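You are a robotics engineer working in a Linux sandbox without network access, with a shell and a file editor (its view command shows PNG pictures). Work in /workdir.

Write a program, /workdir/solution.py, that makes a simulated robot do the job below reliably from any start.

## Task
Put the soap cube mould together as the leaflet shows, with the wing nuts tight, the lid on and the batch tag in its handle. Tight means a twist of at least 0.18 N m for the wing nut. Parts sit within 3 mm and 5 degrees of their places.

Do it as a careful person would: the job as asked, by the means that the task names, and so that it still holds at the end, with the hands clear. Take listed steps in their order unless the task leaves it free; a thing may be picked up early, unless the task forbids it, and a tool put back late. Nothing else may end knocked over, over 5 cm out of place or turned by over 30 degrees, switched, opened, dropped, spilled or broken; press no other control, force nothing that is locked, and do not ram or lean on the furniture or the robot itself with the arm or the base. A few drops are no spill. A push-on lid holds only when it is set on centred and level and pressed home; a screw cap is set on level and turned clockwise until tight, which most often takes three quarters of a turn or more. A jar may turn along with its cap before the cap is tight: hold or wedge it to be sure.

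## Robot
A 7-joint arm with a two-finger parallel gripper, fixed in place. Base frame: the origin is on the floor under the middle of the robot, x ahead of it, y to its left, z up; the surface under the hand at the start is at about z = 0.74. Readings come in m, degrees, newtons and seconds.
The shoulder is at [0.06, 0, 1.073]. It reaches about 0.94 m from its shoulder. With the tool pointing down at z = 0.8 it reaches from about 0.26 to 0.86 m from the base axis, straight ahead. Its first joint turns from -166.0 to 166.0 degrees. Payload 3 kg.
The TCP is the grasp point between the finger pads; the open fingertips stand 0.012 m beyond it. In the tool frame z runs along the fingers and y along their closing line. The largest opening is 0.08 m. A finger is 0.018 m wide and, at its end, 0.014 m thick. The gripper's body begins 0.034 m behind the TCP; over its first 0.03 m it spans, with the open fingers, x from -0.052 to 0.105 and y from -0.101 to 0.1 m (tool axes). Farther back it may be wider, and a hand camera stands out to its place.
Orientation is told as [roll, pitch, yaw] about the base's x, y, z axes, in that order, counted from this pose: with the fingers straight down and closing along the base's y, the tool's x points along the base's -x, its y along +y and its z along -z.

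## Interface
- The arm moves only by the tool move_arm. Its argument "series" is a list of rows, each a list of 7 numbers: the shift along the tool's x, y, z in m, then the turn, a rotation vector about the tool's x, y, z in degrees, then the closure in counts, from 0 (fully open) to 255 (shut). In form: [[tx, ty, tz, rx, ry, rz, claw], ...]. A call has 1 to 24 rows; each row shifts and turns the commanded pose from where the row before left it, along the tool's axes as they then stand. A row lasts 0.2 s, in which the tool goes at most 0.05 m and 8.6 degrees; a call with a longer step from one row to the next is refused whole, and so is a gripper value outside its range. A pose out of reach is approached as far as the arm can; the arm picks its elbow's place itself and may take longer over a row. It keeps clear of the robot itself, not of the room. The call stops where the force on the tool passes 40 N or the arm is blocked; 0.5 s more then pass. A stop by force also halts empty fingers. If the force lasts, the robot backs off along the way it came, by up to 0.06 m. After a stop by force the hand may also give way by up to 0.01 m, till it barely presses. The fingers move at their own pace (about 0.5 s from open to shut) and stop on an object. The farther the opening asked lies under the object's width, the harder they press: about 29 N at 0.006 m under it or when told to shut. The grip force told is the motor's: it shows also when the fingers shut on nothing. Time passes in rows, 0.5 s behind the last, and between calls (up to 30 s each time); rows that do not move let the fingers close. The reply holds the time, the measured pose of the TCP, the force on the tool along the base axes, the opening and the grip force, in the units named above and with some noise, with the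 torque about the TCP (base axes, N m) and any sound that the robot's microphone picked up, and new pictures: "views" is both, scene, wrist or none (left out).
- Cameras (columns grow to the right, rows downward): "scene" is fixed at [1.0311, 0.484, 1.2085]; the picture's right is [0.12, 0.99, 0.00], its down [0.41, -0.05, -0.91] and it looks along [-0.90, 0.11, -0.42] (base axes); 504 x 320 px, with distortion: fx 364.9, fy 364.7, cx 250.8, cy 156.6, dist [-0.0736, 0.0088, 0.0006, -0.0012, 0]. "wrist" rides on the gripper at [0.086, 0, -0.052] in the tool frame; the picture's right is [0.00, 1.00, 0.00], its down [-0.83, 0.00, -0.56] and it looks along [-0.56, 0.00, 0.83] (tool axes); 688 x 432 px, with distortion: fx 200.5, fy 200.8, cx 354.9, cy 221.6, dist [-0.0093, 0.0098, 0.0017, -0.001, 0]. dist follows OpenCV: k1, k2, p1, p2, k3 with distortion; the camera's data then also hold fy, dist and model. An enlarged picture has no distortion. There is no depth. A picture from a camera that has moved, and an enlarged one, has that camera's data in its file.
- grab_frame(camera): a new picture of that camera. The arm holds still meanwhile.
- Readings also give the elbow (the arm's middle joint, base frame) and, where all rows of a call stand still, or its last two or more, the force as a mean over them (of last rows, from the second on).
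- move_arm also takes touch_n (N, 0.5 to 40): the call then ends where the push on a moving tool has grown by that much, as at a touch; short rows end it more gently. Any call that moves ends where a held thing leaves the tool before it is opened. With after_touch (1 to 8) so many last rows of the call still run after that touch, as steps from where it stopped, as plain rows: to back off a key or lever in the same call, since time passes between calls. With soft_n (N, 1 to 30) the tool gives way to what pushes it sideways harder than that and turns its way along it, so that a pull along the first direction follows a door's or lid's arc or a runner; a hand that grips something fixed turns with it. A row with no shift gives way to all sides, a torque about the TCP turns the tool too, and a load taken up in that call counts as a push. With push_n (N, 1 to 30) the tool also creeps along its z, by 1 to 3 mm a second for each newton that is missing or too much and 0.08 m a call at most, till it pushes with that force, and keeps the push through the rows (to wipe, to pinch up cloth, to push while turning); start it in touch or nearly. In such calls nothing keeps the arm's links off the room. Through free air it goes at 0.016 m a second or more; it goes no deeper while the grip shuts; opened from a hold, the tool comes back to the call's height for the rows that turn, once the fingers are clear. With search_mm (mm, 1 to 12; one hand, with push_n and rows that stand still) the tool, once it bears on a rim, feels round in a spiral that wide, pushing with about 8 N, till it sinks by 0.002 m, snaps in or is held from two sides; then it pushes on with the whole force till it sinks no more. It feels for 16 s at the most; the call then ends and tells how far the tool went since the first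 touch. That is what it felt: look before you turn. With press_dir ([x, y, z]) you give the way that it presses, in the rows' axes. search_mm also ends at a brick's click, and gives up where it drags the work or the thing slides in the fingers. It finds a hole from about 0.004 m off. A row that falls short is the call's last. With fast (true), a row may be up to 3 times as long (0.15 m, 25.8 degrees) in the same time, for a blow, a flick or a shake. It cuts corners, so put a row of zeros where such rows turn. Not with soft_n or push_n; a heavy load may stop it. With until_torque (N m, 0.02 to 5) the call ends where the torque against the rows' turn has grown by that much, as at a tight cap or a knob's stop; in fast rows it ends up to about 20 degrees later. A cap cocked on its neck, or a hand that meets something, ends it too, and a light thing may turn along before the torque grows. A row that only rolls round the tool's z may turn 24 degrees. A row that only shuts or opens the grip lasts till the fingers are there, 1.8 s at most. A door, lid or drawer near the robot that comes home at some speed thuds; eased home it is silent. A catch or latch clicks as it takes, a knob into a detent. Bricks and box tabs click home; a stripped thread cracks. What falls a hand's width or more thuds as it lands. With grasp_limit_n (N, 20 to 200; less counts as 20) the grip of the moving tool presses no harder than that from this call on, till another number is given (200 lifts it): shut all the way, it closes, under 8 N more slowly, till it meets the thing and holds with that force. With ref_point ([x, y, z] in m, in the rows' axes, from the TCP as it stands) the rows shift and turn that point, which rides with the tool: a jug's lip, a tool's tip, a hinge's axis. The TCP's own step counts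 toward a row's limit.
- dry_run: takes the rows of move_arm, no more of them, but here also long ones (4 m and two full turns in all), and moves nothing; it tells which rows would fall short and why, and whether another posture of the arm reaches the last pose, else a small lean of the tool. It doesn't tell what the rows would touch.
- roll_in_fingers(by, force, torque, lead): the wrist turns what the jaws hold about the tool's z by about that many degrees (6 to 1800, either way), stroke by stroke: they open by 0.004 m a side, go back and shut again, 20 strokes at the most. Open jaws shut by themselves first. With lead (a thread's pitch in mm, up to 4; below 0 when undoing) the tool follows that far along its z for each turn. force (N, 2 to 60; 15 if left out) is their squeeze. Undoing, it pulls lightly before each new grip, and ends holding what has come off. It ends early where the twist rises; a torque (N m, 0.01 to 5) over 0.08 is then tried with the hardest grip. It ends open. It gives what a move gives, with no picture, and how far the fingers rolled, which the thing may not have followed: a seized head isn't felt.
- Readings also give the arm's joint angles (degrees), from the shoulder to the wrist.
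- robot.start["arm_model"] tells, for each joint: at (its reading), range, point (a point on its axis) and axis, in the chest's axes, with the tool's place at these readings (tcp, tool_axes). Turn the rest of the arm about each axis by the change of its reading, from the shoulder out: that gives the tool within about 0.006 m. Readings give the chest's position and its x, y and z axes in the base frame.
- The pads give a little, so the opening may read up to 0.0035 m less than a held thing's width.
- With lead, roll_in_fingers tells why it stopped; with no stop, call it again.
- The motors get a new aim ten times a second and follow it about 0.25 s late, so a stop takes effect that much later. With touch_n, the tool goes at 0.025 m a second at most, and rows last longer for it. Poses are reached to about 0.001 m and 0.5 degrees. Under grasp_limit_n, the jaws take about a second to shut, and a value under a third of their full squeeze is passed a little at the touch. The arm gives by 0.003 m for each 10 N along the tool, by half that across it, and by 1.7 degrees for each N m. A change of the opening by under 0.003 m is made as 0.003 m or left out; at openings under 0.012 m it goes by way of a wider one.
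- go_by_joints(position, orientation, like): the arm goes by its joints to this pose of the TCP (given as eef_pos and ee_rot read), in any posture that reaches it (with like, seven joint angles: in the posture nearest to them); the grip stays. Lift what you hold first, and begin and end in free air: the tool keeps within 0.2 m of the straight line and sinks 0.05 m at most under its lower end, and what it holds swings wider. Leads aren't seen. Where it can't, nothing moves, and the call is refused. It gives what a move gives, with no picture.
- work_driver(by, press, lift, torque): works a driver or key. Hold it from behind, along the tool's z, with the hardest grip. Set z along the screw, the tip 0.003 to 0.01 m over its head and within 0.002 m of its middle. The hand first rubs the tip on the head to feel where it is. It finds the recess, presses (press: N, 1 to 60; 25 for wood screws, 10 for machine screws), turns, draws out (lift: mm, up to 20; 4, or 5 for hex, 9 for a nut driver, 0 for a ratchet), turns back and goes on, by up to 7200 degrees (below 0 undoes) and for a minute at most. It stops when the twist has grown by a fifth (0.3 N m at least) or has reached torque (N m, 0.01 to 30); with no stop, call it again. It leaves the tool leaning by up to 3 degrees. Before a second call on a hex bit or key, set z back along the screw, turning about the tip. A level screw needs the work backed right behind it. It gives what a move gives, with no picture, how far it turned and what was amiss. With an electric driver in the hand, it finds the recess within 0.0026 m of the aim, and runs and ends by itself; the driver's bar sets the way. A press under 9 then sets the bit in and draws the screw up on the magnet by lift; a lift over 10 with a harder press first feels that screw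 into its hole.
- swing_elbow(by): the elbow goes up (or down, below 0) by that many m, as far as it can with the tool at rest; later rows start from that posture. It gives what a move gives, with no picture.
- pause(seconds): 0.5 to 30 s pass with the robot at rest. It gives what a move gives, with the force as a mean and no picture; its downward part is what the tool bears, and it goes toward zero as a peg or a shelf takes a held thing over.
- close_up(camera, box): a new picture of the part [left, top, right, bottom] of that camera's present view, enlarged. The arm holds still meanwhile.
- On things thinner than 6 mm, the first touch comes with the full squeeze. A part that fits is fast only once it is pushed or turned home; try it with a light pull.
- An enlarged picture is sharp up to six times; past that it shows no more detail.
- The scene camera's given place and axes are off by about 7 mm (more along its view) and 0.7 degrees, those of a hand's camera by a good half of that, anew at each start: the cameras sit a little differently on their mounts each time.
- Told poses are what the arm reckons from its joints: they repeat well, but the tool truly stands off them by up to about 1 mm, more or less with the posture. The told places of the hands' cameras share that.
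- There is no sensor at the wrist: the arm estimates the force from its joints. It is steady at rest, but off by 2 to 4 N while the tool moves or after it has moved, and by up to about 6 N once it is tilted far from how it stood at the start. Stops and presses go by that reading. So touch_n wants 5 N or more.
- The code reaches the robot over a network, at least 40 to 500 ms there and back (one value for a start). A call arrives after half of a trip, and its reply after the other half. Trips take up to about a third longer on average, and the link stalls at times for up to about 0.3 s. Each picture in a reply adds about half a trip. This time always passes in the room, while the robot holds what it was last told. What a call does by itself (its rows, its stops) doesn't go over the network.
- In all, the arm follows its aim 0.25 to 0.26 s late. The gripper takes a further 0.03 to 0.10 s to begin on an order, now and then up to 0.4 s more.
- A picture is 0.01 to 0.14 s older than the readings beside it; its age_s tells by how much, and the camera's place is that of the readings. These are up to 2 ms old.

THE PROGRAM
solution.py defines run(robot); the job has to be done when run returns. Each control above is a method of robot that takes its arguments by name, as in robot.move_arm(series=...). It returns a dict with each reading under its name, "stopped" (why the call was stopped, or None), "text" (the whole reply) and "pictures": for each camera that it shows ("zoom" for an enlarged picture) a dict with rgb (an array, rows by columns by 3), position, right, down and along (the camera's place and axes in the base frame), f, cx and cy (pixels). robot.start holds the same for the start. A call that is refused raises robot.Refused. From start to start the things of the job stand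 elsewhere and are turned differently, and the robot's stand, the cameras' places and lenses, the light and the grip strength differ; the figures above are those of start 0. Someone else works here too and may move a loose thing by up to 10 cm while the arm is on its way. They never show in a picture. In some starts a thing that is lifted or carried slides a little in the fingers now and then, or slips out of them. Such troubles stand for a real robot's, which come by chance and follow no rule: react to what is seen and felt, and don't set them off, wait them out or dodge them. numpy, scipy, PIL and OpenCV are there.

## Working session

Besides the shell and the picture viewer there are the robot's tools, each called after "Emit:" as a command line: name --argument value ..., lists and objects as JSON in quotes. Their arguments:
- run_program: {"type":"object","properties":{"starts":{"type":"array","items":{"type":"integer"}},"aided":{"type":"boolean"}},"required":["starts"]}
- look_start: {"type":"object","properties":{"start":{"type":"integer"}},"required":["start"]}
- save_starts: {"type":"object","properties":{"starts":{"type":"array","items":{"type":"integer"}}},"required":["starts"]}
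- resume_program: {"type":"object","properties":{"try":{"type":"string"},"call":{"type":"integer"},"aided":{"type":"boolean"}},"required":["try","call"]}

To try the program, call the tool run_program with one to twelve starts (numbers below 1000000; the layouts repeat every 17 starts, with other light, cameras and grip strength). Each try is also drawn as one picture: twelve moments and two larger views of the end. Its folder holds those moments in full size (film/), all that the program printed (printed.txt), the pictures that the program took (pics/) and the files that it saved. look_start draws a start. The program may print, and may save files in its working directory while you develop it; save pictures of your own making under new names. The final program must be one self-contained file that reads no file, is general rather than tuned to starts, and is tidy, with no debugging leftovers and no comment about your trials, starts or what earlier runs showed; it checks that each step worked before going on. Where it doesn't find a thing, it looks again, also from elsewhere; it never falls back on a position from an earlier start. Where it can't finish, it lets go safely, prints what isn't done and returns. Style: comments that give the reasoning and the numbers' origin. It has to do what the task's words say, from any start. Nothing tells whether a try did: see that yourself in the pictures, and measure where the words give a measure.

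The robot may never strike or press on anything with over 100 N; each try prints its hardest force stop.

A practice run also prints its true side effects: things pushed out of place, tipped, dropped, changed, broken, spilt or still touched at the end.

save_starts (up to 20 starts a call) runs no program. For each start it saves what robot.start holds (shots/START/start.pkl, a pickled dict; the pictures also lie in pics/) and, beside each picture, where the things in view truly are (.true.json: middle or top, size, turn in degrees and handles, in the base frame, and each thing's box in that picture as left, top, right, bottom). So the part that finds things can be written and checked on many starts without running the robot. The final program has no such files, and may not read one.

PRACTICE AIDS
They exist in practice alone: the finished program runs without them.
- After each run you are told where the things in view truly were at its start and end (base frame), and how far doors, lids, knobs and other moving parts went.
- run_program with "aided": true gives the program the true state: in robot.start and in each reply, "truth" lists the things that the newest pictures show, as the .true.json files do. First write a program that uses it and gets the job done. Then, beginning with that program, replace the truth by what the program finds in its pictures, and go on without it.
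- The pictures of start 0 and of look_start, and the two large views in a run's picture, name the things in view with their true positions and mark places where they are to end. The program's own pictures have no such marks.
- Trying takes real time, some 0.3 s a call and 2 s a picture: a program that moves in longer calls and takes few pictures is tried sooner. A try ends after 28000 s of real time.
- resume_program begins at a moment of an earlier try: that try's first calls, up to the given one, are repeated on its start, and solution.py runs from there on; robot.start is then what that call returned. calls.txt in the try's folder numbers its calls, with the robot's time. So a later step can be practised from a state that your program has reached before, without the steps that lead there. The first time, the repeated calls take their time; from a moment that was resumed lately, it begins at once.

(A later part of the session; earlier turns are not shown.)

```bash
cd /workdir && wc -l src/*.py && cat src/a_head.py src/b_shapes.py src/c_vision.py
```

```text
   98 src/a_head.py
  264 src/b_shapes.py
  280 src/c_vision.py
  240 src/d_arm.py
  195 src/e_find.py
   95 src/f_plan.py
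  209 src/g_bench.py
  131 src/h_build.py
  277 src/i_nuts.py
   55 src/z_run.py
 1844 total
"""Puts the soap cube mould together in the order of its leaflet.

The fits between the parts are about half a millimetre, finer than the cameras' told places and the
arm's told pose. So every part is described by its edges (sizes measured on the kit), the hand camera
is calibrated on the mould's base, and before each insertion the held part and its seat are measured
in the same picture, where those errors cancel.

Lengths are in m and angles in degrees, except in the parts' drawings, which are in mm.
A pose is a 4 x 4 matrix in the robot's base frame.
"""
import contextlib
import functools
import itertools

import cv2
import numpy as np
from scipy import ndimage
from scipy.optimize import least_squares
from scipy.spatial import ConvexHull
from scipy.spatial.transform import Rotation

MM = 0.001
TABLE = 0.74  # the height of the table, as the task gives it


# ---------------------------------------------------------------------------------------- poses

def pose(position=(0, 0, 0), rotation=None):
    matrix = np.eye(4)
    matrix[:3, 3] = position
    if rotation is not None:
        matrix[:3, :3] = rotation
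    return matrix


def shift(x=0.0, y=0.0, z=0.0):
    return pose((x, y, z))


def turn(axis, degrees):
    return pose(rotation=Rotation.from_euler(axis, degrees, degrees=True).as_matrix())


def inv(matrix):
    return np.linalg.inv(matrix)


def from_step(step):
    """The pose of a step: three shifts and a rotation vector in degrees."""
    return pose(step[:3], Rotation.from_rotvec(step[3:], degrees=True).as_matrix())


def to_step(matrix):
    return np.r_[matrix[:3, 3], Rotation.from_matrix(matrix[:3, :3]).as_rotvec(degrees=True)]


def apply(matrix, points):
    return np.asarray(points) @ matrix[:3, :3].T + matrix[:3, 3]


def unit(vectors):
    return vectors / (np.linalg.norm(vectors, axis=-1, keepdims=True) + 1e-12)


def wrap(degrees, period=360):
    return (degrees + period / 2) % period - period / 2


def heading(vector):
    return np.degrees(np.arctan2(vector[1], vector[0]))


def yaw_of(matrix):
    return heading(matrix[:3, 0])


def tilt_of(matrix):
    return np.degrees(np.arccos(np.clip(matrix[2, 2], -1, 1)))


def standing(position, yaw):
    return pose(position) @ turn('z', yaw)


def upright(matrix):
    return standing(matrix[:3, 3], yaw_of(matrix))


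def raised(matrix, height):
    return shift(z=height) @ matrix


def distance(a, b):
    return np.linalg.norm(a[:3, 3] - b[:3, 3])


DOWN = turn('y', 180)  # the tool's axes at roll = pitch = yaw = 0


# ------------------------------------------------------------------------------ the parts' drawings

class Shape:
    """A thing as a camera sees it: pieces of edge, round rods, and convex solids that hide edges.

    It is drawn in mm, with the origin in the middle of its foot, x along it and z up.
    """
    FACES = 12  # every solid is padded to this many faces, so that all are tested in one array

    def __init__(self, name, size, piece=7.0):
        self.name, self.size, self.piece = name, np.array(size) * MM, piece
        self.points, self.reaches = np.zeros((0, 3)), np.zeros((0, 3))
        self.solids, self.rods = np.zeros((0, self.FACES, 4)), []

    def line(self, a, b):
        a, b = np.array(a, float), np.array(b, float)
        count = max(1, round(np.linalg.norm(b - a) / self.piece))
        along = (np.arange(count)[:, None] + 0.5) / count
        self._add(a + along * (b - a), np.tile(0.3 * (b - a) / count, (count, 1)))

    def loop(self, corners):
        for a, b in zip(corners, [*corners[1:], corners[0]]):
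            self.line(a, b)

    def rectangle(self, half_x, half_y, z, y=0.0):
        self.loop([(i * half_x, y + j * half_y, z) for i, j in ((1, 1), (-1, 1), (-1, -1), (1, -1))])

    def ring(self, centre, radius, count=12):
        angle = (np.arange(count) + 0.5) * 2 * np.pi / count
        spoke = radius * np.c_[np.cos(angle), np.sin(angle), 0 * angle]
        self._add(centre + spoke, 0.12 * np.cross((0, 0, 1), spoke))

    def solid(self, corners):
        # 0.15 mm undersize, so that a solid doesn't hide its own visible edges.
        faces = np.unique(ConvexHull(np.array(corners, float)).equations.round(5), axis=0)
        faces[:, 3] = (faces[:, 3] + 0.15) * MM
        self.solids = np.concatenate([self.solids, [np.resize(faces, (self.FACES, 4))]])

    def block(self, xs, ys, zs):
        self.solid(list(itertools.product(xs, ys, zs)))

    def prism(self, xs, ys, zs):
        """A block with all its edges."""
        self.block(xs, ys, zs)
        for a, b in itertools.combinations(itertools.product(xs, ys, zs), 2):
            if np.count_nonzero(np.subtract(a, b)) == 1:
                self.line(a, b)

    def box(self, half_x, half_y, low, high):
        self.prism((-half_x, half_x), (-half_y, half_y), (low, high))

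    def rod(self, x, y, heights, radii):
        """An upright cylinder or cone: where its outline lies depends on the camera."""
        angles = np.arange(10) * np.pi / 5
        self.solid([(x + r * np.cos(a), y + r * np.sin(a), z) for z, r in zip(heights, radii) for a in angles])
        count = max(2, round((heights[1] - heights[0]) / self.piece))
        for part in (np.arange(count) + 0.5) / count:
            z, radius = (np.interp(part, (0, 1), ends) for ends in (heights, radii))
            self.rods.append(np.array([x, y, z, radius, 0.3 * (heights[1] - heights[0]) / count]) * MM)

    def _add(self, points, reaches):
        self.points = np.r_[self.points, points * MM]
        self.reaches = np.r_[self.reaches, reaches * MM]

    def edges(self, eye):
        """The middles and half lengths of all pieces of edge, for a camera at `eye` (shape's frame)."""
        if not self.rods:
            return self.points, self.reaches
        rods = np.array(self.rods)
        side = unit(np.cross((0, 0, 1), eye - rods[:, :3])) * rods[:, 3:4]
        up = rods[:, 4:] * (0, 0, 1)
        return np.r_[self.points, rods[:, :3] + side, rods[:, :3] - side], np.r_[self.reaches, up, up]

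    def corners(self):
        x, y, z = self.size
        return np.array(list(itertools.product((-x / 2, x / 2), (-y / 2, y / 2), (0, z))))


CROSS_X = (-61.1, -20.4, 20.4, 61.1)  # where the short dividers stand: five cells along the mould
CROSS_Y = (-20.5, 20.5)               # where the long dividers stand: three cells across it
STUD_X, STUD_Y, STUD_TOP = 124.7, 70.0, 68.5
END_GROOVE_X = 106.2                  # the middle of the grooves that take the short walls
WALL_HEIGHT, BAR_HEIGHT, BASE_HEIGHT, LINER = 50.0, 10.0, 20.0, 0.7
DIVIDER_HEIGHT, RIB_HEIGHT, LID_HEIGHT, SLOT_DEPTH = 44.0, 6.0, 36.0, 13.8
HUB_HEIGHT, THROAT = 10.1, 4.0


def slot(x):
    """A divider's slot: 4 mm wide, with a 6.6 mm mouth. (mouth, side, side, mouth) along x."""
    return x - 3.3, x - 2, x + 2, x + 3.3


def teeth(half, cuts):
    """What is left between the cuts, each as (mouth, side, side, mouth) along x."""
    return np.r_[-half, -half, np.ravel(cuts), half, half].reshape(-1, 4)[:, [1, 0, 3, 2]]


def draw_wall(name, length, thickness, cuts, depth):
    """A wall with upright grooves in its -y face; they widen in their top 4 mm."""
    shape = Shape(name, (length, thickness, WALL_HEIGHT))
    half, back, top, throat = length / 2, thickness / 2, WALL_HEIGHT, WALL_HEIGHT - THROAT
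    floor = depth - back
    shape.block((-half, half), (floor, back), (0, top))
    outline = [(half, back, top), (-half, back, top)]
    for mouth_0, side_0, side_1, mouth_1 in teeth(half, cuts):
        profile = ((side_0, 0), (side_0, throat), (mouth_0, top), (mouth_1, top), (side_1, throat), (side_1, 0))
        shape.solid([(x, y, z) for x, z in profile for y in (-back, floor + 1)])
        outline += [(mouth_0, floor, top), (mouth_0, -back, top), (mouth_1, -back, top), (mouth_1, floor, top)]
        shape.line((side_0, -back, 0), (side_1, -back, 0))
        for side, mouth in ((side_0, mouth_0), (side_1, mouth_1)):
            shape.line((side, -back, 0), (side, -back, throat))
            shape.line((side, -back, throat), (mouth, -back, top))
            if side != mouth:
                shape.line((side, -back, throat), (side, floor, throat))
    shape.loop(outline)
    shape.line((-half, back, 0), (half, back, 0))
    for x in (-half, half):
        shape.line((x, back, 0), (x, back, top))
        shape.line((x, back, 0), (x, -back, 0))
    return shape


def draw_long_wall():
    wide = (98.3, 99.6, 112.75, 112.75)  # only its inner side has a lead-in
    shape = draw_wall('long wall', 276, 20, [[-x for x in wide[::-1]], *map(slot, CROSS_X), wide], 6.0)
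    for x in (-STUD_X, STUD_X):
        shape.ring((x, 0, WALL_HEIGHT), 4.6)
    return shape


def draw_divider(name, length, crossings, slots_up):
    """A 3 mm plate, 44 mm high, slotted to half its height."""
    shape = Shape(name, (length, 3, 44))
    half = length / 2
    spine, rim = (0, 44) if slots_up else (44, 0)
    throat = rim + (-3 if slots_up else 3)
    shape.block((-half, half), (-1.5, 1.5), (spine, 22))
    outline = [(half, spine), (-half, spine)]
    for mouth_0, side_0, side_1, mouth_1 in teeth(half, [slot(x) for x in crossings]):
        shape.block((mouth_0, mouth_1), (-1.5, 1.5), (spine, rim))
        outline += [(side_0, 22), (side_0, throat), (mouth_0, rim), (mouth_1, rim), (side_1, throat), (side_1, 22)]
    for y in (-1.5, 1.5):
        shape.loop([(x, y, z) for x, z in outline])
    for x, z in outline:
        if z == 44:
            shape.line((x, -1.5, z), (x, 1.5, z))
    return shape


def draw_plain(name, size, piece=7.0):
< truncated lines 296-422 >
...re['f'], picture.get('fy', picture['f'])])
        self.centre = np.array([picture['cx'], picture['cy']])
        self.dist = picture.get('dist')
        self.extent = np.array(self.rgb.shape[1::-1])
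        self.camera, self.tool = camera, tool
        self.hand = np.zeros((0, Shape.FACES, 4))
        if tool is not None:
            # 1 mm oversize, so that no edge of the hand is taken for a part's.
            solids = Part(draw_hand(round(opening / MM)), tool).solids() - (0, 0, 0, MM)
            self.hand = solids[(solids @ camera[:, 3]).max(axis=1) > 0]

    @property
    def eye(self):
        return self.camera[:3, 3]

    def project(self, points):
        local = (np.asarray(points) - self.eye) @ self.camera[:3, :3]
        # What lies behind the camera is thrown far out of the picture.
        xy = np.where(local[..., 2:] > 0.005, local[..., :2] / np.maximum(local[..., 2:], 0.005), 9.0)
        if self.dist is not None:
            k1, k2, p1, p2 = self.dist[:4]
            x, y = xy[..., 0], xy[..., 1]
            r = np.minimum(x * x + y * y, 2.0 * np.sum((self.extent / 2 / self.focal) ** 2))
            gain = 1 + k1 * r + k2 * r * r
            xy = np.stack([x * gain + 2 * p1 * x * y + p2 * (r + 2 * x * x),
                           y * gain + 2 * p2 * x * y + p1 * (r + 2 * y * y)], -1)
        return xy * self.focal + self.centre

    def inside(self, pixels, margin=2):
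        return np.all((pixels > margin) & (pixels < self.extent - 1 - margin), axis=-1)

    def sample(self, pixels):
        """Colours at a two-dimensional array of pixels."""
        return cv2.remap(self.rgb, pixels.astype(np.float32), None, cv2.INTER_LINEAR, borderMode=cv2.BORDER_REPLICATE)

    def shows(self, pixels):
        """Which pixels lie in the picture and not on the hand, which is looked for at every fourth one."""
        grid = np.stack(np.meshgrid(*(np.arange(0, size + 4, 4) for size in self.extent)), axis=-1)
        rays = np.dstack([(grid - self.centre) / self.focal, np.ones(grid.shape[:2])])
        on_hand = self.hidden(apply(self.camera, rays.reshape(-1, 3)), self.hand).reshape(grid.shape[:2])
        column, row = np.moveaxis(np.rint(np.clip(pixels, 0, self.extent) / 4).astype(int), -1, 0)
        return self.inside(pixels) & ~ndimage.binary_dilation(on_hand)[row, column]

    def hidden(self, points, solids):
        """Which points have one of the solids between them and the camera."""
        if not len(solids):
            return np.zeros(len(points), bool)
        start = (solids[..., :3] @ self.eye + solids[..., 3]).astype(np.float32)
        rate = ((points - self.eye) @ solids[..., :3].reshape(-1, 3).T).astype(np.float32).reshape(-1, *start.shape)
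        crossing = -start / np.where(np.abs(rate) < 1e-9, np.float32(1e-9), rate)
        enter = np.where(rate <= -1e-9, crossing, 0).max(axis=2)
        leave = np.where(rate > -1e-9, crossing, 1).min(axis=2)
        return (np.maximum(enter, 0) < np.minimum(leave, 1)).any(axis=1)


class Edges:
    """The visible edge pieces of some parts in one view, and the colour steps found across each."""
    STEP = 0.5      # px between the samples of a profile
    FAINT = 0.012   # colour change per px, as a part of the brightness, that is just told from grain

    def __init__(self, view, parts, others, reach):
        self.view = view
        points, reaches, owners, crosswise = [], [], [], []
        for index, part in enumerate(parts):
            middles, halves = part.shape.edges(apply(inv(part.place), view.eye))
            points.append(apply(part.place, middles))
            reaches.append(halves @ part.place[:3, :3].T)
            owners.append(np.full(len(middles), index))
            crosswise.append(np.abs(unit(halves)[:, 0]) < 0.7)
        points, reaches, owners, crosswise = (np.concatenate(each) for each in (points, reaches, owners, crosswise))
        pixels = view.project(points)
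        along = view.project(points + reaches) - pixels
        keep = view.inside(pixels, 4) & (np.linalg.norm(along, axis=1) > 0.25)
        solids = np.concatenate([view.hand, *(part.solids() for part in [*parts, *others])])
        keep[keep] = ~view.hidden(points[keep], solids)
        self.points, self.pixels, self.owners, along = points[keep], pixels[keep], owners[keep], along[keep]
        self.normals, self.crosswise = unit(along[:, ::-1] * (1, -1)), crosswise[keep]
        self.pixel_size = np.linalg.norm(self.points - view.eye, axis=1) / view.focal[0]
        if keep.any():
            self._find_steps(along, min(60, 3 + reach / self.pixel_size.min()))

    def _find_steps(self, along, span):
        count = int(span / self.STEP) + 4
        self.offsets = np.arange(-count, count + 1) * self.STEP
        across = self.pixels[:, None] + self.offsets[:, None] * self.normals[:, None]
        profile = np.mean([self.view.sample(across + part * along[:, None]) for part in np.linspace(-1, 1, 5)], axis=0)
        slope = np.linalg.norm(ndimage.gaussian_filter1d(profile, 1.4, axis=1, order=1), axis=2) / self.STEP
        contrast = slope / (np.linalg.norm(profile, axis=2) + 40)
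        before, after = np.roll(slope, 1, axis=1), np.roll(slope, -1, axis=1)
        peak = (slope > before) & (slope >= after) & (contrast > 0.5 * self.FAINT) & self.view.inside(across)
        peak[:, [0, -1]] = False
        # A parabola through three samples places each step to about a twentieth of a pixel.
        self.steps = self.offsets + 0.5 * self.STEP * (before - after) / np.minimum(before - 2 * slope + after, -1e-6)
        self.strength = np.where(peak, contrast ** 2 / (contrast ** 2 + (2 * self.FAINT) ** 2), 0)

    def jacobian(self, pivot):
        """How many px each piece moves across itself for a step (m, degrees) made in the pivot's frame."""
        local = apply(inv(pivot), self.points)
        moves = [np.tile(axis, (len(local), 1)) for axis in np.eye(3)]
        moves += [np.cross(axis, local) * np.pi / 180 for axis in np.eye(3)]
        tiny = 1e-5
        return np.stack([np.sum((self.view.project(self.points + tiny * move @ pivot[:3, :3].T) - self.pixels)
                                * self.normals, axis=1) / tiny for move in moves], axis=1)

    def votes(self, steps, jacobian, blur):
        """For each step, the sum of the strengths found where it would move the pieces."""
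        moving = np.any(jacobian, axis=1)
        width = np.maximum(0.7, blur / self.pixel_size[moving, None]) / self.STEP
        strength, table = self.strength[moving], self.strength[moving]
        for k in range(1, min(int(2.5 * width.max(initial=0)) + 1, len(self.offsets))):
            weight = np.exp(-0.5 * (k / width) ** 2)
            table[:, k:] = np.maximum(table[:, k:], weight * strength[:, :-k])
            table[:, :-k] = np.maximum(table[:, :-k], weight * strength[:, k:])
        moved = steps @ jacobian[moving].T.astype(np.float32)
        index = np.clip(np.rint((moved - self.offsets[0]) / self.STEP).astype(np.int32), 0, len(self.offsets) - 1)
        return table[np.arange(len(table)), index].sum(axis=-1)

    def match(self, moved, width):
        """The best step near each expected move: its distance from there (px) and its weight."""
        gaps = self.steps - moved[:, None]
        weights = self.strength * np.exp(-0.5 * np.minimum(gaps / np.reshape(width, (-1, 1)), 20) ** 2)
        rows, best = np.arange(len(moved)), weights.argmax(axis=1)
        return np.where(weights[rows, best] > 0, gaps[rows, best], 0), weights[rows, best]


class Freedom:
    """A way in which some parts may be off together, in all views or in just one.

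    `spread` is how far (m, degrees, along and about the pivot's axes) they may be expected to be off;
    a zero holds that direction. `search` is how far to try every pose first, which keeps a row of like
    edges from catching the fit.
    """

    def __init__(self, parts, spread, search=None, pivot=None, view=None):
        self.parts, self.view, self.search = parts, view, search
        self.pivot = parts[0].place if pivot is None else pivot
        self.spread = np.maximum(spread, 1e-7)
        self.step = np.zeros(6)

    @property
    def motion(self):
        return self.pivot @ from_step(self.step) @ inv(self.pivot)

    def moves(self, part, view):
        return part in self.parts and self.view in (None, view)


class Fit:
    """Moves parts by their freedoms until their edges lie on the colour steps in the views.

    The freedoms are searched in their order; `others` only hide edges.
    """

    def __init__(self, views, freedoms, others=()):
        self.views, self.freedoms, self.others = views, freedoms, others
        self.parts = list(dict.fromkeys(part for freedom in freedoms for part in freedom.parts))
        self.owners, self.weights, self.crosswise = np.zeros(0, int), np.zeros(0), np.zeros(0, bool)
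        for freedom in freedoms:
            if freedom.search is not None:
                self._search(freedom)
        for slack in (0.8 * MM, 0.25 * MM):
            self._settle(slack)

    def place_of(self, part, view=None):
        place = part.place
        for freedom in reversed(self.freedoms):
            if freedom.moves(part, view):
                place = freedom.motion @ place
        return place

    def found(self, parts):
        """How many visible edge pieces of these parts were found, and how many there are."""
        mine = np.isin(self.owners, [self.parts.index(part) for part in parts])
        return self.weights[mine].sum(), mine.sum()

    def support_of(self, parts):
        """The share of their visible edges that was found, 0 to 1; a handful of edges proves nothing."""
        found, count = self.found(parts)
        return found / max(count, 20)

    def merit_of(self, parts):
        """For choosing between poses: an edge that isn't found counts against one, or the one that shows most would win."""
        found, count = self.found(parts)
        return found - 0.36 * count

    @property
    def place(self):
        return self.place_of(self.parts[0])

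    @property
    def support(self):
        return self.support_of(self.parts)

    @property
    def cross_support(self):
        """The support of the edges across a part. Its long edges fit as well when it is shifted along them."""
        return self.weights[self.crosswise].sum() / max(self.crosswise.sum(), 4)

    def _edges(self, reach, freedoms):
        """For each view: the edges, and how they move with these freedoms."""
        for view in self.views:
            edges = Edges(view, [Part(part.shape, self.place_of(part, view)) for part in self.parts], self.others, reach)
            if len(edges.points):
                moved = (np.array([freedom.moves(part, view) for part in self.parts]) for freedom in freedoms)
                yield edges, np.hstack([edges.jacobian(freedom.motion @ freedom.pivot) * mask[edges.owners, None]
                                        for freedom, mask in zip(freedoms, moved)])

    def _search(self, freedom):
        arm = max(np.linalg.norm(part.shape.size[:2]) / 2 for part in freedom.parts) * np.pi / 180
        lengths = np.array(freedom.search) * (1, 1, 1, arm, arm, arm)
        # A grid of some 4000 poses, evenly spaced in what they move the edges by.
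        pitch = max(0.3 * MM, (np.prod(2 * lengths[lengths > 0]) / 4000) ** (1 / np.count_nonzero(lengths)))
        axes = [np.linspace(-far, far, 2 * int(np.ceil(length / pitch)) + 1) for far, length in zip(freedom.search, lengths)]
        grid = np.stack(np.meshgrid(*axes), -1).reshape(-1, 6).astype(np.float32)
        votes = -0.5 * np.sum((grid / freedom.spread) ** 2, axis=1)
        for edges, jacobian in self._edges(np.linalg.norm(lengths), [freedom]):
            votes += edges.votes(grid, jacobian, 0.6 * pitch)
        freedom.step = grid[np.argmax(votes)].astype(float)

    def _settle(self, slack):
        found = list(self._edges(3 * slack, self.freedoms))
        if not found:
            return
        steps = np.concatenate([freedom.step for freedom in self.freedoms])
        prior = np.diag(np.concatenate([freedom.spread for freedom in self.freedoms]) ** -2.0)
        change = np.zeros_like(steps)
        for narrowing in (1.5, 1.0, 1.0, 0.8, 0.7, 0.7):
            normal, pull = prior.copy(), -prior @ (steps + change)
            for edges, jacobian in found:
                gaps, weights = edges.match(jacobian @ change, narrowing * np.hypot(0.8, slack / edges.pixel_size))
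                # A step is placed to 0.4 px and drawn to 0.1 mm; neighbours share their errors, hence the 4.
                weights = weights / (4 * (0.4 ** 2 + (0.1 * MM / edges.pixel_size) ** 2))
                normal += (jacobian.T * weights) @ jacobian
                pull += (jacobian.T * weights) @ gaps
            change += np.linalg.solve(normal, pull)
        for freedom, step, doubt in zip(self.freedoms, change.reshape(-1, 6), np.diag(np.linalg.inv(normal)).reshape(-1, 6)):
            freedom.step, freedom.doubt = to_step(from_step(freedom.step) @ from_step(step)), np.sqrt(doubt)
        self.owners = np.concatenate([edges.owners for edges, _ in found])
        self.crosswise = np.concatenate([edges.crosswise for edges, _ in found])
        self.weights = np.concatenate([edges.match(jacobian @ change, np.hypot(1.0, 0.4 * MM / edges.pixel_size))[1]
                                       for edges, jacobian in found])


def fit_part(part, views, spread, search=None, others=()):
    return Fit(views, [Freedom([part], spread, search)], others)


def calibrate(views, base, mount):
    """The hand camera's true pose on the tool and the base's pose, from views of the base."""
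    sightings = []
    for view in views:
        fit = fit_part(Part(BASE, base), [view], (0.01, 0.01, 0.01, 1, 1, 2), (0.01, 0.01, 0.008, 0, 0, 1.5))
        fit = fit_part(Part(BASE, fit.place), [view], (0.005, 0.005, 0.005, 1, 1, 1), (0.002, 0.002, 0, 0.6, 0.6, 0))
        if fit.support > 0.5:
            sightings.append((view.tool, inv(view.camera) @ fit.place))
    if len(sightings) < 4:
        raise Trouble('the base was not seen well enough')

    def misfits(steps):
        # The arm stands about 0.5 mm and 0.1 degree off its told pose; the camera 4 mm and 0.4 degree off its own.
        place, camera = base @ from_step(steps[:6]), mount @ from_step(steps[6:])
        offsets = [to_step(inv(tool) @ place @ inv(seen) @ inv(camera)) for tool, seen in sightings]
        return np.r_[np.ravel(offsets / np.repeat((0.5 * MM, 0.1), 3)), steps[6:] / np.repeat((4 * MM, 0.4), 3)]

    result = least_squares(misfits, np.zeros(12), x_scale=np.tile(np.repeat((MM, 0.1), 3), 2), loss='soft_l1')
    dbg('  mount', mmdeg(result.x[6:]), 'base', (base @ from_step(result.x[:6]))[:3, 3] * 1e3, 'tilt', tilt_of(base @ from_step(result.x[:6])), 'rms', np.std(result.fun), np.abs(result.fun).max())
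    return base @ from_step(result.x[:6]), mount @ from_step(result.x[6:])
```

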